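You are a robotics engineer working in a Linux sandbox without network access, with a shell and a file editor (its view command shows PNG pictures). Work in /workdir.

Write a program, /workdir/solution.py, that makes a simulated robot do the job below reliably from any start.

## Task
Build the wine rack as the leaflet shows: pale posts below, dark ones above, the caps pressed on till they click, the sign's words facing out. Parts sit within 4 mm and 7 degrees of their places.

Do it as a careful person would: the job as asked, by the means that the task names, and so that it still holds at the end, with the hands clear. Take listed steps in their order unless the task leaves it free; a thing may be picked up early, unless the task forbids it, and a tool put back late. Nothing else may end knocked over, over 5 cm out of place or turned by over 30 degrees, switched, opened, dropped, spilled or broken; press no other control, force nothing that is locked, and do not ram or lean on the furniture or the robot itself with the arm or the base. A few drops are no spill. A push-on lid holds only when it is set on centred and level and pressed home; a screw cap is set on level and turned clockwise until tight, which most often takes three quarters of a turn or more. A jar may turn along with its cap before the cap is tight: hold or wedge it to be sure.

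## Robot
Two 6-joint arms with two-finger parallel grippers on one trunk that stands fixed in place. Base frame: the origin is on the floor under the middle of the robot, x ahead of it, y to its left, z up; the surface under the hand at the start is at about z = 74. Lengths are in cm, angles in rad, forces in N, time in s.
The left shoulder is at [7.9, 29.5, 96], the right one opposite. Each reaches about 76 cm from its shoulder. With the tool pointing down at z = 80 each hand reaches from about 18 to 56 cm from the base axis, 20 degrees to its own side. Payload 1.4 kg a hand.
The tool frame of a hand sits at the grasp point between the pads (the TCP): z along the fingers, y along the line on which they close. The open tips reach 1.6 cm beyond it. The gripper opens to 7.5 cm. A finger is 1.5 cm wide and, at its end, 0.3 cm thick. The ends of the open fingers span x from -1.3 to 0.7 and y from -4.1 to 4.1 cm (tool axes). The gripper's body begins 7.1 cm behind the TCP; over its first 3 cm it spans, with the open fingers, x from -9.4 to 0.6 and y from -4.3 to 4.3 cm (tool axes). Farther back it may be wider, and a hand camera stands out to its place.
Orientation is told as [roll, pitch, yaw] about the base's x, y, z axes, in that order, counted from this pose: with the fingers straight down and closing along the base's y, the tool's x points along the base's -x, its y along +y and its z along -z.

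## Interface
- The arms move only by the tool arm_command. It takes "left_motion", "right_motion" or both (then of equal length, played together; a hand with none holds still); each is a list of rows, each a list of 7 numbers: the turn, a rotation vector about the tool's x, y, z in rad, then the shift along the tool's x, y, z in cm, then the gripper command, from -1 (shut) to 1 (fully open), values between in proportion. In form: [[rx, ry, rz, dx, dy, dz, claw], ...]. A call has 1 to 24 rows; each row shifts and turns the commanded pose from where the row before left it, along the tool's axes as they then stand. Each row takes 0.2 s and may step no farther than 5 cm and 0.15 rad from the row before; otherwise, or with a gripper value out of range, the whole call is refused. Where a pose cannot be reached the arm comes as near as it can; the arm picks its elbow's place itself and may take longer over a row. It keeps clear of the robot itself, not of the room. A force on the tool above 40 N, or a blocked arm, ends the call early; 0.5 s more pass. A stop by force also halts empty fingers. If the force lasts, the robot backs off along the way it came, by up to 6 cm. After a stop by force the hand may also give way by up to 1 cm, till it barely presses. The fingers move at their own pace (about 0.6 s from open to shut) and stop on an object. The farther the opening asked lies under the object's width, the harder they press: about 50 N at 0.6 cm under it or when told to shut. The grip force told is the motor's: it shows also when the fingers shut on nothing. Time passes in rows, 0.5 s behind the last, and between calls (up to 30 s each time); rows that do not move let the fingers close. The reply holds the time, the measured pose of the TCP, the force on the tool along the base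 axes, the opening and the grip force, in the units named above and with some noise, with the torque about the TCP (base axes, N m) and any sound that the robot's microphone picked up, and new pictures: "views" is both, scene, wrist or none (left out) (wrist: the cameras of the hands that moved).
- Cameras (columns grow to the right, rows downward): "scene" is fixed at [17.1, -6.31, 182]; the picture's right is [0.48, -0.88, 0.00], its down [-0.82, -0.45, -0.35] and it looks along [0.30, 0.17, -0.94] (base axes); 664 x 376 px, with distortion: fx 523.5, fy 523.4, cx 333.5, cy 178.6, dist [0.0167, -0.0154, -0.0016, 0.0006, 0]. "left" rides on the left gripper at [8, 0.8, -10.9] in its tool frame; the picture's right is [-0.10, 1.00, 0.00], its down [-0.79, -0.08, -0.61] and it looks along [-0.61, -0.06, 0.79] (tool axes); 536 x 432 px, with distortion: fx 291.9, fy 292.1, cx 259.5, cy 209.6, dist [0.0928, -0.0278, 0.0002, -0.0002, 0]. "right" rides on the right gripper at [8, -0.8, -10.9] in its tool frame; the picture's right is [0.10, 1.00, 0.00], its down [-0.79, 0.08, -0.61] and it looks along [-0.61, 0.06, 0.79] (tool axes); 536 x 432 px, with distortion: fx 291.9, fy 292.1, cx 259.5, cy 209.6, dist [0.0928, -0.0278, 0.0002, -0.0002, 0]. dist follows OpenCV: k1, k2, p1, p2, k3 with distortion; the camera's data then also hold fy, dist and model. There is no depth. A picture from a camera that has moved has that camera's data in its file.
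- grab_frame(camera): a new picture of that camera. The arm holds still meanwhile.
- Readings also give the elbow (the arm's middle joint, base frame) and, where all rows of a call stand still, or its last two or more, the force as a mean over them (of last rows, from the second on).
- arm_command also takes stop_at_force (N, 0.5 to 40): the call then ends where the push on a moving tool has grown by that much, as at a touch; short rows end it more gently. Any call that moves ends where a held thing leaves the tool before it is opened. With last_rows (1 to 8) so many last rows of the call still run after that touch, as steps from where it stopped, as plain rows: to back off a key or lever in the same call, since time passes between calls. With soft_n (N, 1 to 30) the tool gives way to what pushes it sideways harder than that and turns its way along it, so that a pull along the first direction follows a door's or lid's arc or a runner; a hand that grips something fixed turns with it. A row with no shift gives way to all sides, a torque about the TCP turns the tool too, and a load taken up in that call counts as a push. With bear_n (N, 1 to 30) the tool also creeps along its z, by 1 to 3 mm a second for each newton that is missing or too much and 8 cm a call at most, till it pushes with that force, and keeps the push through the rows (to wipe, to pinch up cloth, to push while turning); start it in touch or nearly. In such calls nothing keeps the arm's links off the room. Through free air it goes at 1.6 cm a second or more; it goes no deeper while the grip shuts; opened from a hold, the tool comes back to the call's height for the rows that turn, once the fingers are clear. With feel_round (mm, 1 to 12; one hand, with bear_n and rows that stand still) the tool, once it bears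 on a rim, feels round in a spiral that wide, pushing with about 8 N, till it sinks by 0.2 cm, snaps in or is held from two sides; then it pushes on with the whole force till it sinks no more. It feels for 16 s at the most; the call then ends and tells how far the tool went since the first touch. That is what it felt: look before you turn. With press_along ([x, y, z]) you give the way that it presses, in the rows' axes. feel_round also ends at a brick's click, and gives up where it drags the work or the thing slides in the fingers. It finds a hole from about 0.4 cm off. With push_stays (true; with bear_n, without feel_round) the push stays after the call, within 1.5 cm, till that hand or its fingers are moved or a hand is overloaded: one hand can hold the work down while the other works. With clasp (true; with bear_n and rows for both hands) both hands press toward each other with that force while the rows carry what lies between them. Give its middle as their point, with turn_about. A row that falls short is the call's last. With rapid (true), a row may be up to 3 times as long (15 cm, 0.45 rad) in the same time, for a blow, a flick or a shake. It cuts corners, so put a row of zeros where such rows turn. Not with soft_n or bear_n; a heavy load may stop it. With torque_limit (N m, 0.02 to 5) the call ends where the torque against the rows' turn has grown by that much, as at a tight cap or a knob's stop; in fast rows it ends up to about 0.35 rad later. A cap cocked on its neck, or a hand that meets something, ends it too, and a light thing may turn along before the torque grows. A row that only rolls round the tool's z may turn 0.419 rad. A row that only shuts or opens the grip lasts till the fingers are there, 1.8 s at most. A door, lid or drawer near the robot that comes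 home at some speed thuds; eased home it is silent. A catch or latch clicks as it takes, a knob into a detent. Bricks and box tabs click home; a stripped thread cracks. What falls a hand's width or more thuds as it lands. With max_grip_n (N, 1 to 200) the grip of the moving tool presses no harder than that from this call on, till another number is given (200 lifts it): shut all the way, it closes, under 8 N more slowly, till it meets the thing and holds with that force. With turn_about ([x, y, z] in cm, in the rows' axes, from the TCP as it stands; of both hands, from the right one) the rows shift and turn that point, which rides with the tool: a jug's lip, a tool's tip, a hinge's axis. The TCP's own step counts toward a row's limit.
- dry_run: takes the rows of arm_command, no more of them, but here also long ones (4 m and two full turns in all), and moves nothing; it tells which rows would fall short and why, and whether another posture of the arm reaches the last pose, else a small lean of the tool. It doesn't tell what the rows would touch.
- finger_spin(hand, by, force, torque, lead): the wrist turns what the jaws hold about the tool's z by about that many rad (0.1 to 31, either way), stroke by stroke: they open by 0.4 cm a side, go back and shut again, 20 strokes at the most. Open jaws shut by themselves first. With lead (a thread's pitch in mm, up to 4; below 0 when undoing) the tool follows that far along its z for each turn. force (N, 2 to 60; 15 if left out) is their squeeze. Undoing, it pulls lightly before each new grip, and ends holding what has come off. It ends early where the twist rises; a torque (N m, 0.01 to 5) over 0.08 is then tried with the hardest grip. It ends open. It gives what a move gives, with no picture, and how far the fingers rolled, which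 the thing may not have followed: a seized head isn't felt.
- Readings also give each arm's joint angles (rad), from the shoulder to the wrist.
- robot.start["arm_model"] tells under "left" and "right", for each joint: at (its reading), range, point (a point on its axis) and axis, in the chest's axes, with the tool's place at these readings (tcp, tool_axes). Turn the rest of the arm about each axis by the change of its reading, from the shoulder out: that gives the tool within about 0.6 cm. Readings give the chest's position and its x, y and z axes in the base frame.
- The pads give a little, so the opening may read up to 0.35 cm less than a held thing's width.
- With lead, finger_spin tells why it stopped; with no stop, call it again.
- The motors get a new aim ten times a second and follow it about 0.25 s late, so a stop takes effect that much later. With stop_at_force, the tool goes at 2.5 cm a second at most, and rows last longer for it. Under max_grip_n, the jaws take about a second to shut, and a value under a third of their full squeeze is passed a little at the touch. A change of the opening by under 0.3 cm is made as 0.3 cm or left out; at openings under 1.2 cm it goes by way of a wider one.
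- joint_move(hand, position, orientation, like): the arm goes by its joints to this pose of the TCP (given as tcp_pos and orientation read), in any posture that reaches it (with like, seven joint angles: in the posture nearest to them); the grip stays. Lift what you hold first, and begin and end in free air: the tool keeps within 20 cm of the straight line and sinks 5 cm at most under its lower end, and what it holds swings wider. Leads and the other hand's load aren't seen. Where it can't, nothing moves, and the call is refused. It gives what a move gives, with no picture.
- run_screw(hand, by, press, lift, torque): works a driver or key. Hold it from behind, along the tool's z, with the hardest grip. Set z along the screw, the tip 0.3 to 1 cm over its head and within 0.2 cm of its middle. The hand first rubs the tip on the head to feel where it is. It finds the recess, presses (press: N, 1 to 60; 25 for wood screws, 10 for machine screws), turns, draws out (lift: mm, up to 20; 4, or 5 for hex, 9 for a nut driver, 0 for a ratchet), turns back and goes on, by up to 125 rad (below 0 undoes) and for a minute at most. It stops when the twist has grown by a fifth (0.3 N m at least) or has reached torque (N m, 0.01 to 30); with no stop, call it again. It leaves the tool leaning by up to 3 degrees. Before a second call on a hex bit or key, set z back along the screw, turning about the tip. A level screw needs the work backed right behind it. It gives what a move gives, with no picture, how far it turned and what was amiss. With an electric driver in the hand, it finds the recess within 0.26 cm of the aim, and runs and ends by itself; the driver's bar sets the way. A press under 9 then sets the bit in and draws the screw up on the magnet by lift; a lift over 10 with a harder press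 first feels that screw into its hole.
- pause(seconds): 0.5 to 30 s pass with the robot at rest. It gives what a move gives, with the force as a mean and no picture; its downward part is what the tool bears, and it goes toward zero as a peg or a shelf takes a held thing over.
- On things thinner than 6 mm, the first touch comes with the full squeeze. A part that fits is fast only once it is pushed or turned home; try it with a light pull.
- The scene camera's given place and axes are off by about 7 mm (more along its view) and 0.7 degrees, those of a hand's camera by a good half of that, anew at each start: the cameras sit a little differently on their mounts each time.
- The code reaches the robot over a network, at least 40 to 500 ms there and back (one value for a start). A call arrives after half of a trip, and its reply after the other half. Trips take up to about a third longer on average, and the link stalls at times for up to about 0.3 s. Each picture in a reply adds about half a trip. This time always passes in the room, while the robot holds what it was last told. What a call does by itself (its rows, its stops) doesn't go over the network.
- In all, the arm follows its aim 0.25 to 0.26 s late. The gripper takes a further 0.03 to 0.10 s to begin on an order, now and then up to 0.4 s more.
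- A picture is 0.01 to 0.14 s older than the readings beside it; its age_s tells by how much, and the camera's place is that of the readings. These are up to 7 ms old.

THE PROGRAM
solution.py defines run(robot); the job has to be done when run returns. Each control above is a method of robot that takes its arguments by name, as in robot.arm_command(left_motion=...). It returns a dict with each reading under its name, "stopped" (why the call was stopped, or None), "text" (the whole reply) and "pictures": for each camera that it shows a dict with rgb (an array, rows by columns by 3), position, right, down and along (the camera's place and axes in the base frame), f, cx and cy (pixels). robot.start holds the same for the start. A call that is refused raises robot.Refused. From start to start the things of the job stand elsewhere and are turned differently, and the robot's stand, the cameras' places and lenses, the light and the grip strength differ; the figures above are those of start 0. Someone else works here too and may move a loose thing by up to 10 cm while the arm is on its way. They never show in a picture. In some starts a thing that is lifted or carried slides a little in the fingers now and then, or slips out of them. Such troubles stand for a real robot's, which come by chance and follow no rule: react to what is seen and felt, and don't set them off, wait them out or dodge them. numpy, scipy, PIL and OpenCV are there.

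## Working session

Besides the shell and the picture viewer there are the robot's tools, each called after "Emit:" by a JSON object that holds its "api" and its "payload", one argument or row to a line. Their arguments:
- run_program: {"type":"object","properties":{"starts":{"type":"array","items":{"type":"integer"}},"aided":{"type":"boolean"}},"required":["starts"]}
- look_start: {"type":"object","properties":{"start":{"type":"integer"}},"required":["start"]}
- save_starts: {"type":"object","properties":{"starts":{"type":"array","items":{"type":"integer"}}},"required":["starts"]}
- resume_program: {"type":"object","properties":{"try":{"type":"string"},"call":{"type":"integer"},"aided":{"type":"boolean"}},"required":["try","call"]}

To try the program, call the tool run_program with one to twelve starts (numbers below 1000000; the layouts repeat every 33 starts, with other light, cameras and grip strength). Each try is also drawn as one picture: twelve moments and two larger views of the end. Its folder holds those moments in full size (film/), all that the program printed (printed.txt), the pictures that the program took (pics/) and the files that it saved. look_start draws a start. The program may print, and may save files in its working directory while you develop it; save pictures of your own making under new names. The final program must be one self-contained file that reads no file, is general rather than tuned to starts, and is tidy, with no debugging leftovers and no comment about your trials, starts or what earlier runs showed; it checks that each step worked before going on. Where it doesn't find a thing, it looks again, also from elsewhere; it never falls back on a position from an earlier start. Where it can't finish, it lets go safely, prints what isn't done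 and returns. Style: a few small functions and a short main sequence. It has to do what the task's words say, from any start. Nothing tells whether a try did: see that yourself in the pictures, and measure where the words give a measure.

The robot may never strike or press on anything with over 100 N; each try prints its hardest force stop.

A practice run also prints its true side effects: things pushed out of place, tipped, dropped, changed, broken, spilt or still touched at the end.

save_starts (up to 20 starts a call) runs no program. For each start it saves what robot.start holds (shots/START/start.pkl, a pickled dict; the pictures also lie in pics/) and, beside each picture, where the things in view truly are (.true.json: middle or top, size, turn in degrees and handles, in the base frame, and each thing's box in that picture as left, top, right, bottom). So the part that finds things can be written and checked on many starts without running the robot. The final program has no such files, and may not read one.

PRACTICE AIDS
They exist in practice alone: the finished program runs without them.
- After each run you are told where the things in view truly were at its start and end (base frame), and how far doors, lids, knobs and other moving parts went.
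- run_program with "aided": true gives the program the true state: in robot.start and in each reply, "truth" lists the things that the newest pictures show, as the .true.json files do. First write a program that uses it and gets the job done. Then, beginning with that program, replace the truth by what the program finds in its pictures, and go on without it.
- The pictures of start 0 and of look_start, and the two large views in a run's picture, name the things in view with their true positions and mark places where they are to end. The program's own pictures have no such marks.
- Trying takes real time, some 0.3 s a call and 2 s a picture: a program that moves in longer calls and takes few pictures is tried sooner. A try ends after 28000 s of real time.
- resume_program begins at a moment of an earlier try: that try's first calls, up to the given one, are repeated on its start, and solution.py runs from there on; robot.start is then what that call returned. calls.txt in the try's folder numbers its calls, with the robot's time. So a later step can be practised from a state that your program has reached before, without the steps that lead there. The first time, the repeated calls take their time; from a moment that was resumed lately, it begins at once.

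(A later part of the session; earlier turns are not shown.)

```bash
cd /workdir; cat src/l_arrange.py src/m_recover.py src/z_main.py; cat dev/wrap.py; cat tools/fake.py tools/build.py
```

```text
# ---------------------------------------------------------------- sliding the base into reach

RIM_POINTS = np.array([(x, y, 1) for x in np.linspace(-16, 16, 17) for y in np.linspace(-9.85, 9.85, 11)
                       if abs(x) == 16 or abs(y) == 9.85])


def slide(start, end, count):
    """Poses on the straight way from one pose on the table to another."""
    step, turn = end[:3, 3] - start[:3, 3], wrap(heading(end) - heading(start))
    return np.array([shift(*t * step) @ start @ flat(0, 0, 0, t * turn) for t in np.linspace(0, 1, count)])


def in_the_way(rig, goals):
    """For each goal of the base, the things that it would meet on its way there."""
    others = [part for part in rig.scene.parts if part is not rig.base and part.parent is None]
    swept = np.array([apply(slide(rig.base.T, goal, 7), RIM_POINTS) for goal in goals])
    gaps = np.array([Space(None, [], [part]).gaps(swept).min(-1) for part in others])
    met = (gaps < np.minimum(gaps[..., :1] - 0.1, 2.2)).any(-1)
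    return [list(itertools.compress(others, column)) for column in met.T]


def fetching_costs(rig, kind):
    """For each arm and grasp, what it costs to get a part of this kind into the hand, if need be by way of the table."""
    parts = sorted(loose(rig, kind), key=lambda part: part.T[0, 3])[:3]
    direct = np.min([Grips(rig, part, part.T, True).cost for part in parts] or [np.zeros((2, 1))], 0)
    return HANDLING[kind].costs / 2 + np.minimum(direct - direct.min(), {"sign": 8, "rail": 4}.get(kind, 0.5))


def best_place(rig):
    """The pose of the base at which all seats are well in reach, for the least shifting of things."""
    front, T = rig.edges[0], rig.base.T
    goals = [flat(x, y, T[2, 3], heading(T) + turn) for x in np.arange(30, 47, 2) for y in np.arange(-12, 16, 3)
             for turn in np.radians([0, -12, 12, -25, 25, -40, 40])]
    goals = np.array([T] + [goal for goal in goals if apply(goal, RIM_POINTS)[:, 0].min() > front - 1])
    costs = np.array([sum(np.inf if part in rig.stuck else {"cap": 1.5, "rail": 5}.get(part.kind, np.inf) for part in met)
                      for met in in_the_way(rig, goals)])
    costs[1:] += 2 + norm(apply(goals[1:], RIM_POINTS) - apply(T, RIM_POINTS)).max(1) / 6
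    costs += np.maximum(0, 23 - apply(goals, RIM_POINTS)[..., 0].min(1)) / 2
    seats = sorted(sum(rig.steps, []), key=lambda seat: (len(seat.corners) == 1, -seat.level if seat.corners else -1.5))
    fetching = {kind: fetching_costs(rig, kind) for kind in {seat.kind for seat in seats}}
    for i, seat in enumerate(seats):
        kept = np.argsort(costs)[:min(np.isfinite(costs).sum(), max(16, 600 >> i))]
        goals, costs, handling = goals[kept], costs[kept], HANDLING[seat.kind]
        if not len(goals):
            raise Trouble("there is no room to build the rack in")
        poses = (goals[:, None] @ seat.local() @ handling.turns[::1 + (len(handling.turns) > 2)]).reshape(-1, 4, 4)
        options = [stances(Space(arm, TRUNK + rig.fixed, []), poses, handling.grasps, handling.opening, DEPTH[seat.kind] + rise)[0] + extra[:, None] + tight
                   for arm, extra in zip(rig.arms, fetching[seat.kind]) for rise, tight in ((2.8, 0), (1.6, 1.5))[:1 + (seat.level == 2)]]
        costs += 2 * np.min(options, (0, 1)).reshape(len(goals), -1).min(1)
    log("BASE", T[:2, 3], np.degrees(heading(T)), "to", goals[costs.argmin()][:2, 3], np.degrees(heading(goals[costs.argmin()])), costs.min())  # dev
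    return goals[costs.argmin()]


def dowel_holds(rig, way):
    """For each arm the tool's pose on the base, and its joint angles, to take the base by two dowels along a way."""
    handling, choices = DOWELS, []
    holds = np.array([shift(*corner) @ turn for corner in CORNERS for turn in handling.turns])
    for arm in rig.arms:
        costs, q = stances(rig.workspace(arm), way[0] @ holds, handling.grasps, handling.opening, 1)
        costs += stances(rig.workspace(arm, rig.base), way[-1] @ holds, handling.grasps, handling.opening, 1)[0] + handling.costs[:, None]
        costs += np.abs(apply(way[0], holds[:, :3, 3])[:, 1] - arm.pivots[0, 1]) / 30
        order = np.argsort(costs, None)[:np.isfinite(costs).sum()]
        choices.append([(costs[g, h], holds[h] @ handling.grasps[g], q[g, h]) for g, h in zip(*np.unravel_index(order, costs.shape))])
    left, right = rig.arms
    for ours, theirs in sorted(itertools.product(*choices), key=lambda pair: pair[0][0] + pair[1][0]):
        (_, hold, q), (_, other_hold, other_q) = ours, theirs
        if norm(hold[:2, 3] - other_hold[:2, 3]) > 20 and Space(left, [], [], right.coarse(other_q)).gaps(*left.spheres(q)).min() > 4:
            return [(left, hold, q), (right, other_hold, other_q)]
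    raise Trouble("the base cannot be taken by both hands")


def drag(rig, goal):
    """Pinches two dowels and slides the base toward a pose."""
    base = rig.base
    holds = dowel_holds(rig, [base.T, goal])
    make_room(rig, rig.arms[0], np.linspace(rig.arms[0].q, holds[0][2], 5))
    for arm, hold, q in holds:
        rig.move(arm, arm.solve(base.T @ hold @ shift(z=-BACK), q)[0], DOWELS.opening + 1)
    for arm, hold, _ in holds:
        close_in(rig, arm, base, hold)
    rig.set_fingers(0.0, *rig.arms)
    log("pinched", [arm.gap for arm in rig.arms])  # dev
    if min(arm.gap for arm in rig.arms) < 0.4:
        raise Trouble("a hand missed its dowel")
    aim, start = goal, base.T
    for _ in range(4):
        way = slide(start, aim, int(norm(apply(aim, RIM_POINTS) - apply(start, RIM_POINTS)).max() / 1.0) + 2)[1:]
        rig.play({arm: arm.led(arm.reach(way @ hold)) for arm, hold, _ in holds}, rest=2)
        (a, b), (u, v) = np.swapaxes([(arm.world()[:3, 3], hold[:3, 3]) for arm, hold, _ in holds], 0, 1)
        yaw = np.arctan2(*(b - a)[1::-1]) - np.arctan2(*(v - u)[1::-1])
        base.T = flat(*(a + b)[:2] / 2, base.T[2, 3], yaw) @ shift(*-(u + v)[:2] / 2)
        log("dragged", base.T[:2, 3], np.degrees(heading(base.T)), [(arm.force, arm.gap) for arm in rig.arms])  # dev
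        if norm(apply(goal, RIM_POINTS) - apply(base.T, RIM_POINTS)).max() < 1:
            break
        start, aim = aim, aim @ inv(base.T) @ goal
    rig.relax(*rig.arms)
    rig.set_fingers(DOWELS.opening + 1, *rig.arms)
    set_down(rig, base, base.T, 0.7)
    for arm in rig.arms:
        rig.withdraw(arm, back=6)
    check(rig, base, *rig.arms)


def finished(rig, T):
    """The parts of the rack up to its top rails, with the base at this pose."""
    return [Part("base", T)] + [Part(seat.kind, T @ seat.local()) for seat in sum(rig.steps[:-1], [])]


def arrange(rig):
    """Clears the base's way and slides it to where the whole rack can be reached."""
    goal = best_place(rig)
    way = [Part("base", T) for T in slide(rig.base.T, goal, 4)]
    for part in in_the_way(rig, [goal])[0]:
        spots = thinned(free_spots(rig, part, way), (30, part.T[1, 3]), 30)
        if not stage(rig, part, spots, among=rig.scene.parts + finished(rig, goal)):
            rig.stuck.append(part)
            raise Trouble(f"a {part.kind} cannot be taken out of the way")
    for _ in range(3):
        if norm(apply(goal, RIM_POINTS) - apply(rig.base.T, RIM_POINTS)).max() > 1.6:
            drag(rig, goal)
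    return True


def deal_caps(rig):
    """Gives each corner its cap, and brings out those that the finished rack would keep from the hand that needs them."""
    caps, seats, rack = loose(rig, "cap"), rig.steps[-1], finished(rig, rig.base.T)
    for cap in caps:
        if cap.fallen and salvage(rig, cap, None):
            return set_aside(rig, cap.parent.parent)
    if not caps:
        return True
    takings = [Grips(rig, cap, cap.T, True, rack) for cap in caps]
    leavings = [Grips(rig, caps[0], seat.pose(), False, rack) for seat in seats]
    costs = np.array([[min((taking.cost + leaving.cost).min(), 20) for leaving in leavings] for taking in takings])
    for i, j in zip(*linear_sum_assignment(costs)):
        seats[j].wanted = caps[i]
        if costs[i, j] > 6:
            spots = thinned(free_spots(rig, caps[i]), (30, rig.arms[leavings[j].cost.min(1).argmin()].pivots[0, 1] / 1.5), 30)
            stage(rig, caps[i], spots, leavings[j], rack + loose(rig, "cap"))
    return True
# ---------------------------------------------------------------- getting over trouble


def inspect(rig, points, count):
    """Views of some points from so many sides."""
    views = []
    for _ in range(count):
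        options = [(*viewpoint(rig, arm, points, unlike=[view.T for view in views]), arm) for arm in rig.arms]
        _, q, arm = min(options, key=lambda option: option[0])
        make_room(rig, arm, np.linspace(arm.q, q, 5))
        rig.move(arm, q, 0.0)
        rig.look(arm)
        views += rig.seen
    return views


def examine(rig, part, views, point, paint):
    """Takes a close look at a sighting, and enters the lost part there if it matches."""
    others = [other for other in rig.scene.parts if norm(other.world()[:2, 3] - point[:2]) < 30]
    space, corners = Space(None, [TOP], others), np.array(list(itertools.product(*zip(part.shape.points.min(0), part.shape.points.max(0)))))
    T = Traces(views, part.kind).poses(point, paint, space)[0][1]
    views += inspect(rig, apply(T, 1.2 * corners), 3)
    poses = Traces(views, part.kind).poses(point, paint, space)
    near = sorted(views, key=lambda view: norm(view.camera.project(view.T, point)[0] - (260, 130)) / 8 + norm(view.T[:3, 3] - point))[:4]
    matched, T = best_match(rig.scene.parts, near, part.kind, [T for score, T in poses[:12] if score > poses[0][0] - 0.15])
    log("EXAMINED", part.kind, matched, apply(T, part.shape.middle), "x", T[:3, 0], "z", T[:3, 2])  # dev
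    if matched < (0.25 if part.kind == "sign" else 0.4):
        return False
    rig.missing.remove(part)
    level = ground(rig, T) if part.kind != "mat" else flat(*T[:2, 3], TABLE, heading(T))
    standing = norm(apply(T, corners) - apply(level, corners)).max() < 0.6 or part.kind not in FALLEN
    set_down(rig, part, level if standing else T, 0.2)
    part.fallen = not standing
    rig.scene.loosen(part, np.array([0.15, 0.15, 0.15, 0.01, 0.01, 0.01]) * part.fallen)
    return True


def search(rig):
    """Looks for the lost parts, first around where they last were and then all over the table."""
    front, right, _ = rig.edges
    around, views, tried = [part.T[:2, 3] for part in rig.missing if part.T[0, 3]], [], []
    for part in rig.scene.parts:
        if part.parent is None and any(norm(part.T[:2, 3] - place) < 25 for place in around):
            rig.scene.shake(part, 0.4)
    for x, y in around + [(front + dx, right + dy) for dy in (16, 44, 72, 100) for dx in (14, 40)]:
        if rig.missing:
            points = np.array([(x + dx, y + dy, TABLE + 2) for dx in (-13, 0, 13) for dy in (-16, 0, 16)])
            views = views[-6:] + inspect(rig, points, 2)
            tally = fit_each(rig, views)
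            for part in [part for part in rig.scene.parts if part.kind in FALLEN and part.parent is None]:
                if tally.get(part, (0, 0))[0] > 50 and share(tally, part) < 0.2:
                    log("GONE", part.kind, part.T[:3, 3], tally[part])  # dev
                    mislay(rig, part)
        for part in list(rig.missing):
            fit_each(rig, views)
            for point, paint in itertools.islice(Traces(views, part.kind).sightings(rig.edges, rig.base), 2):
                if not any(kind == part.kind and norm(point - place) < 4 for kind, place in tried):
                    if examine(rig, part, views, point, paint):
                        break
                    tried.append((part.kind, point))


def free_hands(rig):
    """Draws the hands back from the parts, and notes what they have lost."""
    rig.relax(*rig.arms)
    for arm in sorted(rig.arms, key=lambda arm: arm.load is not None):
        part = arm.load
        for below in rig.scene.parts:
            below.under = [other for other in below.under if other is not part]
        if part and arm.gap < 0.3:
            arm.load = None
            mislay(rig, part)
        elif part:
            rig.lift_clear(arm)
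        elif arm.gap > arm.opening + 0.3 or rig.space(arm).gaps(*arm.spheres(arm.q)).min() < 1:
            rig.set_fingers(min(7.5, max(arm.opening, arm.gap + 1.6)), arm)
            rig.withdraw(arm, back=6.5)


def persist(rig, step, *things):
    """Repeats a step till it tells that it is done; after trouble it frees the hands and finds what got lost."""
    rig.troubles, trouble, searched = 0, None, list(rig.missing)
    for _ in range(24):
        try:
            if trouble:
                free_hands(rig)
            lost = rig.missing != searched or trouble and rig.missing
            for arm in rig.arms:
                if arm.load and (lost or step is not bring or trouble and rig.troubles % 3 == 0):
                    set_aside(rig, arm)
            if lost:
                search(rig)
            trouble, searched = None, list(rig.missing)
            if step(rig, *things):
                return
        except Trouble as error:
            log("TROUBLE", error)  # dev
            trouble, rig.troubles = error, rig.troubles + 1
            if rig.troubles == 8:
                break
    raise trouble or Trouble("a step makes no headway")
# ---------------------------------------------------------------- the job


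def leaflet(rig):
    """The seats in the leaflet's order, step by step."""
    steps = [[Seat(rig, "sign")]]
    for level, kind in enumerate(("pale post", "dark post", "cap")):
        steps.append([Seat(rig, "rail", ((-SPAN, y), (SPAN, y)), level) for y in ROWS])
        steps.append([Seat(rig, kind, (corner,), level) for corner in CORNERS])
    return steps


def build(rig):
    if not rig.steps:
        take_stock(rig, tour(rig))
        rig.steps = leaflet(rig)
        search(rig)
        persist(rig, arrange)
    for step in rig.steps:
        if step[0].kind == "rail":
            persist(rig, deal_caps)
        for seat in sorted(step, key=lambda seat: -norm(seat.pose()[:2, 3] - (6, -20))):
            checkpoint(rig)  # dev
            persist(rig, bring, seat)
    for arm in rig.arms:
        park(rig, arm)
    rig.look(*rig.arms)  # dev


def run(robot):
    robot = Recorder(robot)  # dev
    rig = Rig(robot)
    rig = resumed(RESUME) if RESUME else rig  # dev
    try:
        build(rig)
    except Trouble as trouble:
        print("Not done:", trouble)
# ---------------------------------------------------------------- development only
import pickle as _pickle, time as _time, traceback as _tb


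class Recorder:
    def __init__(s, robot):
        s.robot, s.start, s.Refused, s.n, s.truth = robot, robot.start, robot.Refused, 0, {}
        s.out = open("log.pkl", "wb")
        s.save("start", {}, robot.start)

    def save(s, name, kw, reply):
        d = {k: v for k, v in reply.items() if k != "pictures"}
        d["pics"] = {}
        for c, p in (reply.get("pictures") or {}).items():
            f = f"my{s.n:03d}_{c}.png"
            cv2.imwrite(f, p["rgb"][..., ::-1])
            d["pics"][c] = {**{k: v for k, v in p.items() if k != "rgb"}, "file": f}
        s.last = reply if 'time' in reply else s.last
        _pickle.dump((s.n, name, kw, d), s.out)
        s.out.flush()
        s.n += 1

    def __getattr__(s, name):
        def call(**kw):
            reply = getattr(s.robot, name)(**kw)
            s.save(name, kw, reply)
            return reply
        return call


np.set_printoptions(precision=2, suppress=True, linewidth=200)
_REC = []
_old_init = Recorder.__init__
def _init(s, robot):
    _old_init(s, robot); _REC.append(s)
Recorder.__init__ = _init


def log(*a):
    def f(x):
        return f"{x:.2f}" if isinstance(x, float) else str(x).replace("\n", "").replace("np.float64", "")
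    with open("mylog.txt", "a") as o:
        o.write((f"[{_REC[0].n - 1} {_REC[0].last['time']:.0f}s] " if _REC else "") + " ".join(map(f, a)) + "\n")


def snap(rig, tally):
    n = _REC[0].n - 1
    for v in rig.seen:
        im = np.clip(v.rgb[..., ::-1] * 1.25, 0, 255).astype(np.uint8)
        e = getattr(v, "edges", None)
        if e is not None:
            for q, d, g in zip(e.place()[0], e.misses()[0], e.good):
                cv2.circle(im, tuple(np.round(q).astype(int).tolist()), 1, (255, 0, 0) if not g else (0, 255, 0) if abs(d) < 1.5 else (0, 0, 255), -1)
        cv2.imwrite(f"fit{n:03d}_{v.camera.parent.side}.jpg", im)
    with open("est.pkl", "ab") as o:
        _pickle.dump((n, [(p.kind, p.world(), "loose" if p.parent is None else "seated" if p.parent is rig.base else "held", tally.get(p)) for p in rig.scene.parts],
                      [(a.errors.copy(), a.camera.T.copy(), a.bias.copy()) for a in rig.arms]), o)


class _Pickler(_pickle.Pickler):
    def persistent_id(s, obj):
        if isinstance(obj, Recorder): return ("robot", "")
        if isinstance(obj, type) and globals().get(obj.__name__) is obj and obj.__module__ == __name__: return ("class", obj.__name__)
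        if isinstance(obj, Shape): return ("shape", next(k for k, v in SHAPES.items() if v is obj))


class _Unpickler(_pickle.Unpickler):
    def persistent_load(s, pid):
        return _REC[0] if pid[0] == "robot" else globals()[pid[1]] if pid[0] == "class" else SHAPES[pid[1]]


def checkpoint(rig):
    keep = rig.seen, rig.reply
    rig.seen, rig.reply = [], {k: v for k, v in rig.reply.items() if k != "pictures"}
    with open(f"state{_REC[0].n - 1:04d}.pkl", "wb") as o:
        _Pickler(o).dump(rig)
    rig.seen, rig.reply = keep
    log("checkpoint")


def resumed(path):
    rig = _Unpickler(open(path, "rb")).load()
    _REC[0].n = int(path[-8:-4]) + 1
    return rig


def guarded(f):
    def run(robot):
        try:
            f(robot)
        except Exception:
            log(_tb.format_exc().replace("\n", " | "))
            print("CRASH", _tb.format_exc().splitlines()[-1])
    return run
# planning test with a perfect robot and perfect perception
import sys; sys.path.insert(0,'/workdir/tools')
from lib import *
import lib,types
class Fake(Rig):
    def play(self,paths,rest=1,**o):
        for arm,path in paths.items():
            self.rows=getattr(self,'rows',0)+len(arm.rows(path)[0])+rest+3
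            arm.aim=arm.q=path[-1]
            arm.gap=arm.opening if arm.opening>0 else arm.gap if arm.load else self.width or .8
        self.sounds='click' if any(a.load and a.load.kind=='cap' for a in self.arms) else ''
    def align(self,arm): arm.astray=False
    def look(self,*a,**k): return {p:np.array([100,90]) for p in self.scene.parts}
def make(s):
    D=pickle.load(open(f'/workdir/view/layout{s}.pkl','rb')); rig=Fake(types.SimpleNamespace(start=start(s))); rig.width=0
    for k,T in D['parts']: set_down(rig,rig.base if k=='base' else Part(k,T),flat(*T[:2,3],74 if k=='base' else T[2,3],heading(T)),.1)
    rig.edges=D['edges']; rig.fixed=room(rig.edges)
    for arm,(x,y,z,yaw,lean) in zip(rig.arms,TOUR[-1]): arm.aim=arm.q=arm.solve(pointing((x,y,z),*np.radians([yaw,lean])))[0]; arm.opening=arm.gap=0
    return rig
if __name__=='__main__':
    verbose='-v' in sys.argv
    def lg(*a):
        if verbose and a[0] in('CARRY','viewpoint','move','BASE','vp') or a[0]=='BASE' or a[0]=='TROUBLE' and str(a[1]) not in seen and not seen.add(str(a[1])): print(*[f'{x:.1f}' if isinstance(x,float) else x for x in a])
        if a[0] in('SALVAGE','DELIVER','meeting','ASIDE'): print(' ',*a)
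        if a[0]=='SALVAGE': rig.width=a[3]
        if a[0]=='DELIVER': rig.width=HANDLING[a[1]].width
        if a[0]=='CARRY': rig.width=HANDLING[a[1]].width; carries.append(a[1][0]+a[5][0].upper()+'%.0f'%(a[-1]+a[-2]))
    lib.log=lg; lib.FRICTION*=0; lib.STIFFNESS*=1e6; lib.checkpoint=lambda r:None; lib.take_stock=lambda *a:None; lib.tour=lambda r:None
    for s in [int(a) for a in sys.argv[1:] if a[0]!='-']:
        rig=make(s); t=time.time(); carries=[]; seen=set()
        try: build(rig); r='ok'
        except Trouble as e:
            r=str(e); pickle.dump([(p.kind,p.world(),p.parent is None) for p in rig.scene.parts],open(f'/workdir/view/fail{s}.pkl','wb'))
            seat=next((x for st in rig.steps for x in st if x.part is None),None)
            for seat in [x for st in rig.steps for x in st if x.part is None and x.kind==seat.kind and x.level==seat.level] if loose(rig,seat.kind) else []:
                print('  seat',seat.pose()[:3,3],Grips(rig,loose(rig,seat.kind)[0],seat.pose(),False).cost.min(1))
            for p in loose(rig,seat.kind): print('  part',p.T[:3,3],'%.0f'%np.degrees(heading(p.T)),Grips(rig,p,p.T,True).cost.min(1),len(free_spots(rig,p)),rig.edges[0].round())
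        print(s,r,len(carries),' '.join(carries),'%.0fs'%(time.time()-t),'sim %.0fs'%(rig.rows*.2 if hasattr(rig,'rows') else 0),flush=True)
import sys,glob
# build.py            -> final solution.py from src/ (lines ending in "# dev" dropped)
# build.py dev [x.py] -> src/ + dev/wrap.py (+ x.py)
dev=len(sys.argv)>1
parts=[open(f).read().rstrip('\n')+'\n' for f in sorted(glob.glob('/workdir/src/*.py'))]
if dev: parts+=[open('/workdir/dev/wrap.py').read()]+[open('/workdir/'+f).read() for f in sys.argv[1:] if f.endswith('.py')]
if dev: parts.append('run = guarded(run)\nRESUME = %r\n'%next(('/workdir/'+f for f in sys.argv[1:] if f.endswith('.pkl')),None))
else: parts=[''.join(l for l in p.splitlines(True) if not l.rstrip().endswith('# dev')) for p in parts]
out='/workdir/solution.py'
open(out,'w').write('\n\n'.join(parts))
compile(open(out).read(),out,'exec'); print('built',sum(p.count('\n') for p in parts),'lines')
```

```bash
cd /workdir; ls runs | tail -22; cat tools/brief.sh tools/ctx.sh tools/truth.py tools/zoom.py tools/lib.py; python3 tools/build.py dev
```

```text
018_start9
019_start19
019_start20
019_start21
019_start22
019_start24
019_start26
019_start27
019_start28
019_start31
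020_start0
020_start1
020_start10
020_start19
020_start3
020_start4
020_start6
020_start9
021_start0
022_start0
023_start0
024_start0
#!/bin/bash
# brief.sh run [pattern] : key lines of mylog
grep -E "${2:-CARRY|PROBE|SEATED|TROUBLE|CRASH|Traceback|BASE}" /workdir/runs/$1/mylog.txt | sed -E 's/ +/ /g; s/\[ /[/g; s/ \]/]/g; s/ grasp / g/; s/ way / w/; s/ cost.*//; s/ grip \[.*//' | cut -c1-${3:-130}
#!/bin/bash
# ctx.sh run n0 n1 [regex]: log lines between two calls
awk -v a=$2 -v b=$3 '{n=substr($1,2)+0; if(n>=a&&n<=b)print}' /workdir/runs/$1/mylog.txt | grep -v " miss \[" | grep -E "${4:-.}" | sed -E 's/ +/ /g; s/\[ /[/g; s/ \]/]/g; s/\] \[/][/g' | cut -c1-${5:-170}
import sys; sys.path.insert(0,'/workdir/tools')
from lib import *
run,name=sys.argv[1:3]; ns=list(map(int,sys.argv[3:]))
for d in load(run,False):
    if d['n'] in ns:
        for t in d.get('truth') or []:
            if name in t['name']: print(d['n'],t['name'],t['centre'],t['foot_top_z'],t['yaw'],t.get('size'),t.get('tilt',''))
# zoom.py run n:side:x:y[:r] ...  -> crops of raw picture and overlay
import sys,cv2,numpy as np,glob
sys.path.insert(0,'/workdir/tools')
from mont import mont
run=sys.argv[1]; ims=[]; labs=[]
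for a in sys.argv[2:]:
    f=a.split(':'); n=int(f[0]); side={'l':'left','r':'right'}[f[1][0]]
    name=f'/workdir/runs/{run}/my{n:03d}_{side}.png' if f[1].endswith('w') else f'/workdir/runs/{run}/fit{n:03d}_{side}.jpg'
    im=cv2.imread(name)
    if f[1].endswith('w'): im=np.clip(im*1.3,0,255).astype(np.uint8)
    if len(f)>2:
        x,y=int(f[2]),int(f[3]); r=int(f[4]) if len(f)>4 else 70
        im=cv2.copyMakeBorder(im,r,r,r,r,0)[y:y+2*r,x:x+2*r]; im=cv2.resize(im,(432,432),interpolation=cv2.INTER_CUBIC)
    ims.append(im); labs.append(a)
mont(ims,'/workdir/view/a.png',min(len(ims),3 if len(ims)!=4 else 2),1,labs)
import glob,pickle,sys,os,time,json
for _f in sorted(glob.glob('/workdir/src/*.py')): exec(compile(open(_f).read(),_f,'exec'))
def log(*a): print(*a)
sys.path.insert(0,'/workdir/tools')
from mont import mont
np.set_printoptions(precision=2,suppress=True,linewidth=170)
def load(run,pics=True):
    d=f'/workdir/runs/{run}'; L=[]
    with open(d+'/log.pkl','rb') as f:
        while True:
            try: n,name,kw,r=pickle.load(f)
            except EOFError: break
            r['pictures']={c:{**p,'rgb':cv2.imread(d+'/'+p['file'])[...,::-1].copy()} for c,p in r['pics'].items()} if pics else {}
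            r.update(n=n,call=name,kw=kw); L.append(r)
    return L
def start(s): return pickle.load(open(f'/workdir/shots/{s}/start.pkl','rb'))
def draw(v,z=1,gain=1.3):
    im=cv2.resize(np.clip(v.rgb[...,::-1]*gain,0,255).astype(np.uint8),None,fx=z,fy=z,interpolation=cv2.INTER_CUBIC)
    e=getattr(v,'edges',None)
    if e is not None:
        px=e.place()[0]; m=e.misses()[0]
        for q,d,g in zip(px,m,e.good): cv2.circle(im,tuple(np.round((q+.5)*z-.5).astype(int).tolist()),1,(255,0,0) if not g else (0,255,0) if abs(d)<1 else (0,0,255),-1)
    return im
KIND={'rack base':'base','scalloped rail':'rail','pale post':'pale post','dark post':'dark post','slate sign':'sign','brass cap':'cap'}
def truths(L):
    T={}
    for d in L:
        for t in d.get('truth') or []:
            if t['name'] in KIND: T[(t['name'],tuple(np.round(t['centre'][:2])))]=(KIND[t['name']],flat(*t['centre'][:2],t['foot_top_z'][0],np.radians(t['yaw'])))
    return list(T.values())
built 2205 lines
```

```bash
cd /workdir; for r in runs/020_*; do echo $r $(tail -2 $r/printed.txt | cut -c1-100) $(grep -c CARRY $r/mylog.txt) $(grep -m1 TROUBLE $r/mylog.txt); done; cd tools; (OMP_NUM_THREADS=1 nohup nice python3 fake.py $(seq 0 32) > /workdir/view/fake_all.txt 2>&1 &)
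```

```text
runs/020_start0 Not done: there is no way to bring the cap to its seat 21 [592 1402s] TROUBLE the cap does not go on
runs/020_start1 24 [245 484s] TROUBLE stopped in row 3 (left hand): the held thing left the tool; the commanded pose is now the measured one
runs/020_start10 23 [325 744s] TROUBLE the dark post is not where it was
runs/020_start19 Not done: no rail is to be seen 18 [206 435s] TROUBLE a pose was out of reach
runs/020_start3 20 [93 192s] TROUBLE the sign does not go on
runs/020_start4 Not done: the rail is not where it was 22 [110 230s] TROUBLE the rail does not go on
runs/020_start6 Not done: there is no room to put the rail down 2 [150 343s] TROUBLE the rail does not go on
runs/020_start9 20 [485 1006s] TROUBLE the cap is not where it was
```

Emit:
{"api": "run_program", "payload": {
  "starts": [0,4,6,19],
  "aided": true
}}

```text
start 0: the program ran to its end; ended at 1547 s after 615 calls; force stops 0; side effects: none; picture: runs/025_start0/film.png
truly, at the start (base frame, cm): rack base middle [48.2, 10.8, 77.0], turned -95.0 degrees; scalloped rail middle [26.6, 40.7, 75.4], turned -97.0 degrees; scalloped rail middle [34.3, 45.6, 75.4], turned -93.0 degrees; scalloped rail middle [40.6, 47.0, 75.4], turned -88.0 degrees; scalloped rail middle [45.8, 47.5, 75.4], turned -90.0 degrees; scalloped rail middle [51.1, 46.1, 75.4], turned -95.0 degrees; scalloped rail middle [58.8, 46.4, 75.4], turned -84.0 degrees; dark post middle [61.2, -15.2, 80.6], turned -98.0 degrees; dark post middle [60.5, -20.4, 80.6], turned -98.0 degrees; dark post middle [59.7, -25.5, 80.6], turned -98.0 degrees; dark post middle [59.0, -30.7, 80.6], turned -98.0 degrees; pale post middle [55.3, -14.3, 80.6], turned -98.0 degrees; pale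 post middle [54.5, -19.5, 80.6], turned -98.0 degrees; pale post middle [53.8, -24.6, 80.6], turned -98.0 degrees; pale post middle [53.0, -29.8, 80.6], turned -98.0 degrees; slate sign middle [34.2, -18.1, 76.5], turned -65.0 degrees
truly, at the end (base frame, cm): rack base middle [38.6, 9.7, 77.0], turned -53.0 degrees; scalloped rail middle [44.5, 14.0, 77.2], turned 127.0 degrees; scalloped rail middle [34.8, 6.9, 77.2], turned 127.0 degrees; scalloped rail middle [44.5, 14.0, 87.4], turned 127.0 degrees; scalloped rail middle [34.9, 6.9, 87.4], turned 127.0 degrees; scalloped rail middle [44.5, 14.0, 97.6], turned 127.0 degrees; scalloped rail middle [34.9, 6.9, 97.6], turned 127.0 degrees; dark post middle [43.3, -4.3, 94.6], turned -132.0 degrees; dark post middle [26.5, 18.1, 94.6], turned -176.0 degrees; dark post middle [52.9, 2.9, 94.6], turned -132.0 degrees; dark post middle [36.1, 25.2, 94.6], turned -55.0 degrees; pale post middle [43.2, -4.3, 84.4], turned 8.0 degrees; pale post middle [26.5, 18.1, 84.4], turned -91.0 degrees; pale post middle [52.9, 2.8, 84.4], turned -151.0 degrees; pale post middle [36.1, 25.3, 84.4], turned -76.0 degrees; slate sign middle [31.7, 4.6, 77.9], turned -53.0 degrees

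start 4: the program ran to its end; ended at 1049 s after 524 calls; force stops 0; side effects: none; picture: runs/025_start4/film.png
truly, at the start (base frame, cm): rack base middle [35.3, 12.7, 77.0], turned -90.0 degrees; scalloped rail middle [23.0, 47.6, 75.4], turned -94.0 degrees; scalloped rail middle [29.7, 47.3, 75.4], turned -86.0 degrees; scalloped rail middle [35.6, 46.9, 75.4], turned -87.0 degrees; scalloped rail middle [40.9, 46.9, 75.4], turned -90.0 degrees; scalloped rail middle [47.7, 47.7, 75.4], turned -89.0 degrees; scalloped rail middle [54.8, 46.2, 75.4], turned -93.0 degrees; dark post middle [48.1, -14.8, 80.6], turned -79.0 degrees; dark post middle [49.1, -19.9, 80.6], turned -79.0 degrees; dark post middle [50.1, -25.0, 80.6], turned -79.0 degrees; dark post middle [51.1, -30.1, 80.6], turned -79.0 degrees; pale post middle [42.2, -15.9, 80.6], turned -79.0 degrees; pale post middle [43.2, -21.0, 80.6], turned -79.0 degrees; pale post middle [44.2, -26.1, 80.6], turned -79.0 degrees; pale post middle [45.2, -31.2, 80.6], turned -79.0 degrees; slate sign middle [23.2, -13.3, 76.5], turned -72.0 degrees
truly, at the end (base frame, cm): rack base middle [35.3, 12.7, 77.0], turned -90.0 degrees; scalloped rail middle [42.6, 12.7, 77.2], turned 90.0 degrees; scalloped rail middle [30.6, 12.7, 77.2], turned 90.0 degrees; scalloped rail middle [42.6, 12.7, 87.4], turned 90.0 degrees; scalloped rail middle [30.6, 12.7, 87.4], turned 90.0 degrees; scalloped rail middle [42.7, 12.7, 97.6], turned 90.0 degrees; scalloped rail middle [30.6, 12.7, 97.6], turned 90.0 degrees; dark post middle [42.7, 26.7, 94.6], turned -53.0 degrees; dark post middle [30.7, 26.8, 94.6], turned 51.0 degrees; dark post middle [30.7, -1.3, 94.6], turned -20.0 degrees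; dark post middle [42.7, -1.3, 94.6], turned 74.0 degrees; pale post middle [42.6, 26.7, 84.4], turned 81.0 degrees; pale post middle [30.7, 26.7, 84.4], turned 71.0 degrees; pale post middle [30.6, -1.3, 84.4], turned 131.0 degrees; pale post middle [42.7, -1.3, 84.4], turned 50.0 degrees; slate sign middle [26.8, 12.7, 77.9], turned -90.0 degrees

start 6: the program ran to its end; ended at 1261 s after 539 calls; force stops 0; side effects: none; picture: runs/025_start6/film.png
truly, at the start (base frame, cm): rack base middle [45.5, 6.5, 77.0], turned -69.0 degrees; scalloped rail middle [25.7, 44.9, 75.4], turned -94.0 degrees; scalloped rail middle [32.9, 44.9, 75.4], turned -82.0 degrees; scalloped rail middle [40.2, 42.5, 75.4], turned -90.0 degrees; scalloped rail middle [44.4, 47.1, 75.4], turned -91.0 degrees; scalloped rail middle [50.7, 43.2, 75.4], turned -86.0 degrees; scalloped rail middle [57.2, 43.3, 75.4], turned -91.0 degrees; dark post middle [53.6, -18.0, 80.6], turned -91.0 degrees; dark post middle [53.4, -23.2, 80.6], turned -91.0 degrees; dark post middle [53.3, -28.4, 80.6], turned -91.0 degrees; dark post middle [53.2, -33.6, 80.6], turned -91.0 degrees; pale post middle [47.6, -17.8, 80.6], turned -91.0 degrees; pale post middle [47.4, -23.0, 80.6], turned -91.0 degrees; pale post middle [47.3, -28.2, 80.6], turned -91.0 degrees; pale post middle [47.2, -33.4, 80.6], turned -91.0 degrees; slate sign middle [34.1, -20.8, 76.5], turned -94.0 degrees
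truly, at the end (base frame, cm): rack base middle [40.4, 6.2, 77.0], turned -69.0 degrees; scalloped rail middle [47.2, 8.8, 77.2], turned 111.0 degrees; scalloped rail middle [36.1, 4.5, 77.2], turned 111.0 degrees; scalloped rail middle [47.3, 8.8, 87.4], turned 111.0 degrees; scalloped rail middle [36.1, 4.6, 87.4], turned 111.0 degrees; scalloped rail middle [47.2, 8.8, 97.6], turned 111.0 degrees; scalloped rail middle [36.0, 4.6, 97.6], turned 111.0 degrees; dark post middle [41.1, -8.5, 94.6], turned -81.0 degrees; dark post middle [31.0, 17.7, 94.6], turned -102.0 degrees; dark post middle [52.3, -4.2, 94.6], turned -142.0 degrees; dark post middle [42.2, 21.9, 94.6], turned -80.0 degrees; pale post middle [42.2, 21.9, 84.4], turned -99.0 degrees; pale post middle [52.3, -4.2, 84.4], turned -22.0 degrees; pale post middle [31.0, 17.6, 84.4], turned 99.0 degrees; pale post middle [41.1, -8.5, 84.4], turned 18.0 degrees; slate sign middle [32.5, 3.1, 77.9], turned -68.0 degrees

start 19: the program ran to its end; ended at 1107 s after 550 calls; force stops 0; side effects: none; picture: runs/025_start19/film.png
truly, at the start (base frame, cm): rack base middle [37.9, 10.6, 77.0], turned -83.0 degrees; scalloped rail middle [22.1, 60.9, 75.4], turned 99.0 degrees; scalloped rail middle [28.7, 46.8, 75.4], turned -90.0 degrees; scalloped rail middle [35.1, 49.3, 75.4], turned -87.0 degrees; scalloped rail middle [40.2, 46.4, 75.4], turned -90.0 degrees; scalloped rail middle [45.9, 46.6, 75.4], turned -90.0 degrees; scalloped rail middle [55.6, 34.1, 75.4], turned 93.0 degrees; dark post middle [49.3, -11.0, 80.6], turned -89.0 degrees; dark post middle [49.4, -16.2, 80.6], turned -89.0 degrees; dark post middle [49.5, -21.4, 80.6], turned -89.0 degrees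; dark post middle [49.6, -26.6, 80.6], turned -89.0 degrees; pale post middle [43.3, -11.2, 80.6], turned -89.0 degrees; pale post middle [43.4, -16.4, 80.6], turned -89.0 degrees; pale post middle [43.5, -21.6, 80.6], turned -89.0 degrees; pale post middle [43.6, -26.8, 80.6], turned -89.0 degrees; slate sign middle [25.6, -23.5, 76.5], turned -101.0 degrees
truly, at the end (base frame, cm): rack base middle [37.9, 10.6, 77.0], turned -83.0 degrees; scalloped rail middle [45.2, 11.4, 77.2], turned -83.0 degrees; scalloped rail middle [33.2, 10.1, 77.2], turned 97.0 degrees; scalloped rail middle [45.3, 11.5, 87.4], turned 97.0 degrees; scalloped rail middle [33.2, 10.2, 87.4], turned 97.0 degrees; scalloped rail middle [45.2, 11.5, 97.6], turned 97.0 degrees; scalloped rail middle [33.2, 10.1, 97.6], turned 97.0 degrees; dark post middle [43.6, 25.4, 94.6], turned -33.0 degrees; dark post middle [34.8, -3.8, 94.6], turned 167.0 degrees; dark post middle [46.9, -2.4, 94.6], turned -173.0 degrees; dark post middle [31.6, 24.0, 94.6], turned -47.0 degrees; pale post middle [43.6, 25.4, 84.4], turned 66.0 degrees; pale post middle [31.6, 24.0, 84.4], turned 68.0 degrees; pale post middle [34.9, -3.8, 84.4], turned 180.0 degrees; pale post middle [46.8, -2.4, 84.4], turned 27.0 degrees; slate sign middle [29.3, 9.7, 77.9], turned -83.0 degrees
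```

```bash
cd /workdir; cat view/fake_all.txt | cut -c1-170; for r in runs/025_*; do echo == $r; tail -3 $r/printed.txt | cut -c1-200; tools/brief.sh ${r#runs/} "TROUBLE|Traceback|SALVAGE|DELIVER|EXAMINED|ASIDE|GONE|aligned|refit" 150; done
```

```text
BASE [49.15 10.5 ] -95.6 to [40.  9.] -55.6 26.7
0 ok 20 cR2 sR3 rL4 rL5 pR2 pR1 pR1 pR0 rL2 rL2 dR2 dR1 dR1 dR0 rL1 rL3 cL4 cR5 cL3 cR3 78s sim 668s
BASE [48.1  10.71] -79.3 to [38.  6.] -67.3 27.8
1 ok 21 cL2 cR2 sR3 rL3 rL6 pR2 pR1 pR1 pR1 rL2 rL2 dR2 dR1 dR1 dR0 rL2 rL2 cL3 cL3 cR4 cR3 166s sim 692s
BASE [41.14 11.54] 84.1 to [40. 12.] 72.1 25.0
2 ok 21 sL2 cR4 rR5 rL4 pL1 pR2 pR2 pL1 rL2 rL2 dL1 dL2 dR1 dR0 rL5 rR3 rL3 cL3 cL3 cR3 cR3 60s sim 701s
BASE [49.2   2.52] 171.8 to [44.  3.] 171.8 24.6
3 ok 19 sR3 rL5 rL2 pR1 pR1 pR1 pR1 rL2 rL1 dR1 dR1 dR1 dR0 rL3 rL3 cL3 cR4 cR3 cR3 52s sim 644s
BASE [35.35 12.76] -90.2 to [35.35 12.76] -90.2 24.1
4 ok 20 sL3 cL2 rL4 rL6 pL1 pR2 pR1 pR1 rL2 rL2 dL2 dL2 dR0 dR0 rL3 rL2 cL4 cL4 cR4 cR3 65s sim 668s
BASE [34.8   5.57] -97.2 to [34.8   5.57] -97.2 31.2
5 ok 19 sR5 rL6 rL6 pL1 pR2 pR2 pR2 rL2 rL2 dL1 dR1 dR1 dR0 rL2 rL1 cL4 cL3 cR3 cR4 72s sim 619s
BASE [45.72  5.84] -70.0 to [40.  6.] -70.0 25.5
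6 ok 19 sR3 rL4 rL5 pL2 pR2 pR1 pR1 rL4 rL1 dR2 dR1 dR1 dR0 rL2 rL2 cL3 cR3 cL3 cR3 75s sim 639s
BASE [46.48 -2.16] -89.0 to [36. -6.] -89.0 24.8
7 ok 21 cR3 cR3 sR3 rL4 rL6 pR1 pR1 pR1 pR1 rL2 rL1 dR1 dR1 dR1 dR0 rL3 rL4 cR6 cR4 cR4 cR3 61s sim 704s
BASE [41.11  6.36] -69.2 to [41.11  6.36] -69.2 24.9
8 ok 19 sR4 rL4 rL6 pR2 pR1 pR1 pR0 rL1 rL2 dR2 dR1 dR1 dR0 rL2 rL4 cL3 cR6 cR3 cR3 83s sim 619s
BASE [42.49  4.  ] -171.7 to [40.  3.] 176.3 23.4
9 ok 19 sR3 rL7 rL3 pL2 pR2 pR1 pR1 rL1 rL2 dR2 dR1 dR1 dR0 rL2 rL2 cL4 cR3 cR4 cR3 61s sim 659s
BASE [39.54  9.35] -89.9 to [42.  6.] -114.9 24.9
10 ok 22 sL3 rR4 rL6 pL1 pL2 pR2 pR1 rL4 rR1 rL2 dR2 dR1 dR1 dR0 rL3 rR2 rL3 rR2 cL4 cL4 cR3 cR3 107s sim 728s
BASE [48.67  9.64] 83.3 to [40. 12.] 71.3 28.8
11 ok 22 cR2 cR2 sL3 rR5 rL3 pL2 pR2 pR1 pR1 rL2 rL2 dL2 dR2 dR1 dR0 rL5 rR2 rL5 cL3 cL5 cR3 cR3 64s sim 718s
BASE [36.62 -5.73] -179.9 to [36.62 -5.73] -179.9 24.9
12 ok 20 sR5 rL7 rR3 pR1 pR2 pR2 pR2 rL1 rL2 dR2 dR1 dR1 dR1 rL2 rL5 rR2 cR3 cR3 cR3 cR3 67s sim 626s
BASE [37.   12.73] 159.4 to [34.  6.] -175.6 37.0
13 ok 19 sR5 rL6 rL3 pL1 pL1 pR2 pR2 rL1 rL1 dL2 dR2 dR0 dR0 rL2 rL2 cL6 cR3 cR3 cR5 59s sim 663s
BASE [42.85 -3.55] -88.7 to [40. -6.] -76.7 21.0
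14 ok 21 sR3 cR3 cR4 rL3 rL4 pR1 pR2 pR1 pR1 rL2 rL2 dR1 dR1 dR1 dR0 rL3 rL5 cL3 cR4 cR4 cR3 90s sim 668s
BASE [45.79  4.55] 15.5 to [42.  6.] -9.5 21.4
15 ok 19 sL3 rL4 rL5 pL1 pR1 pR1 pR1 rL2 rL2 dL2 dR1 dR1 dR0 rL2 rL1 cL4 cR3 cL3 cR4 56s sim 646s
BASE [44.9   8.49] -86.8 to [38.  6.] -74.8 25.7
TROUBLE the right arm finds no free way
16 ok 27 cL3 sR3 rL4 rL6 pR2 pR1 pR1 pR1 pR1 pR1 pR2 rL1 rL2 dR2 dR1 dR1 dR0 dR0 dR1 dR1 dR1 rL2 rL1 cL3 cR4 cR3 cR3 367s sim 692s
BASE [37.19  4.91] 168.4 to [37.19  4.91] 168.4 36.8
TROUBLE there is no way to bring the sign to its seat
  seat [38.91 13.29 75.8 ] [2.46 1.63]
  part [ 24.33 -25.05  74.4 ] -80 [1.48  inf] 2 18.0
17 there is no way to bring the sign to its seat 0  176s sim 16s
BASE [47.75  4.81] -91.7 to [40.  6.] -79.7 30.7
18 ok 20 rL4 sR3 rL4 rL5 pR2 pR2 pR1 pR1 rL1 rL1 dR2 dR1 dR1 dR0 rL2 rL4 cL3 cL3 cR4 cR3 63s sim 655s
BASE [38.46 10.52] -83.5 to [38.46 10.52] -83.5 26.4
19 ok 20 sL4 cR4 rL3 rL6 pL1 pR2 pR2 pL1 rL2 rL2 dL2 dR2 dR1 dR0 rL3 rL2 cL4 cL3 cR3 cR3 59s sim 645s
BASE [39.77 12.23] 165.9 to [39.77 12.23] 165.9 38.6
TROUBLE there is no way to bring the sign to its seat
  seat [41.86 20.53 75.8 ] [2.46  inf]
  part [ 23.23 -20.13  74.4 ] -117 [1.51 2.88] 2 17.0
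20 there is no way to bring the sign to its seat 0  264s sim 16s
BASE [47.39 -1.96] -92.7 to [42.  0.] -104.7 24.3
21 ok 22 cR2 sR3 rR4 rL5 pR2 pR2 pR1 pR1 rL4 rR1 rL1 dR2 dR1 dR1 dR0 rL3 rR2 rL5 cL4 cL3 cR3 cR3 101s sim 713s
BASE [45.29  1.54] 176.5 to [44.  3.] 176.5 27.8
22 ok 19 sR5 rR5 rL3 pL2 pR1 pR1 pR1 rL1 rL3 dR2 dR1 dR1 dR0 rL1 rL4 cL5 cR3 cR3 cR4 64s sim 644s
== runs/025_start0
[110 278s] TROUBLE stopped in row 4 (left hand): the held thing left the tool; the commanded pose is now the measured one
[121 312s] EXAMINED rail 0.80 [28. 40.82 75.53] x [0.15 0.99 0.01] z [-0.02 -0.01 1.]
[123 327s] aligned right [-0.2 0.6 0.04 -0.07 -0.67 -0.81]
[180 456s] aligned left [0.22 0.4 0.62 -0.46 -0.1 -0.02]
[193 493s] refit [371, 384, 393, 386, 386, 386, 380, 389, 389]
[210 549s] refit [241, 268]
[382 972s] TROUBLE stopped in row 8 (right hand): the held thing left the tool; the commanded pose is now the measured one
[393 1000s] EXAMINED dark post 0.21 [74.64 10.52 76.97] x [0.02 0.14 -0.99] z [0.16 0.98 0.14]
[399 1016s] EXAMINED dark post 0.16 [68.56 11.23 79.78] x [0.03 -0.18 -0.98] z [-0.14 0.97 -0.19]
[409 1052s] EXAMINED dark post 0.90 [38.28 -19.15 75.11] x [0. -0. -1.] z [-0.32 0.95 -0.]
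[409 1052s] SALVAGE dark post right 2.20 0 6.59 True 9
[411 1063s] aligned left [0.05 0.48 0.61 -0.45 -0.39 -0.17]
[417 1076s] DELIVER dark post right 2.46
[494 1254s] aligned right [0.11 0.18 -0.38 -0.04 0.3 0.44]
== runs/025_start19
[76 172s] aligned right [0.41 0.25 0.4 -0.12 0.25 0.23]
[218 457s] refit [274, 284]
[310 634s] aligned left [0.37 -0.02 0.24 -0.06 0.81 0.55]
[320 658s] refit [445, 459]
[472 968s] refit [86, 97]
== runs/025_start4
[123 266s] refit [265, 229, 225, 235, 239, 247, 242, 275]
[325 655s] TROUBLE stopped in row 6 (right hand): the held thing left the tool; the commanded pose is now the measured one
[337 684s] EXAMINED dark post 0.88 [50.89 -21.83 80.61] x [-0.34 -0.94 -0.] z [0. -0. 1.]
[362 731s] aligned left [0.29 -0.29 -0.31 -0.52 0.44 0.36]
[404 818s] aligned right [0.01 0.3 -0.36 -0.49 0.09 -0.1]
== runs/025_start6
[213 514s] refit [11, 356]
[225 541s] refit [550, 763]
[359 861s] TROUBLE a pose was out of reach
[361 863s] TROUBLE a pose was out of reach
[363 866s] TROUBLE a pose was out of reach
[365 869s] TROUBLE a pose was out of reach
[367 872s] TROUBLE a pose was out of reach
[369 874s] TROUBLE a pose was out of reach
[371 877s] TROUBLE a pose was out of reach
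[403 949s] TROUBLE the grip on the rail failed
[417 984s] EXAMINED rail 0.92 [59.29 43.62 75.33] x [-0.01 1. 0.] z [-0.02 -0. 1.]
[444 1052s] aligned right [-0.1 -0.28 -0.05 -0.44 -0.26 0.06]
[536 1254s] aligned left [0.1 0.42 -0.5 -0.39 -0.35 0.38]
```

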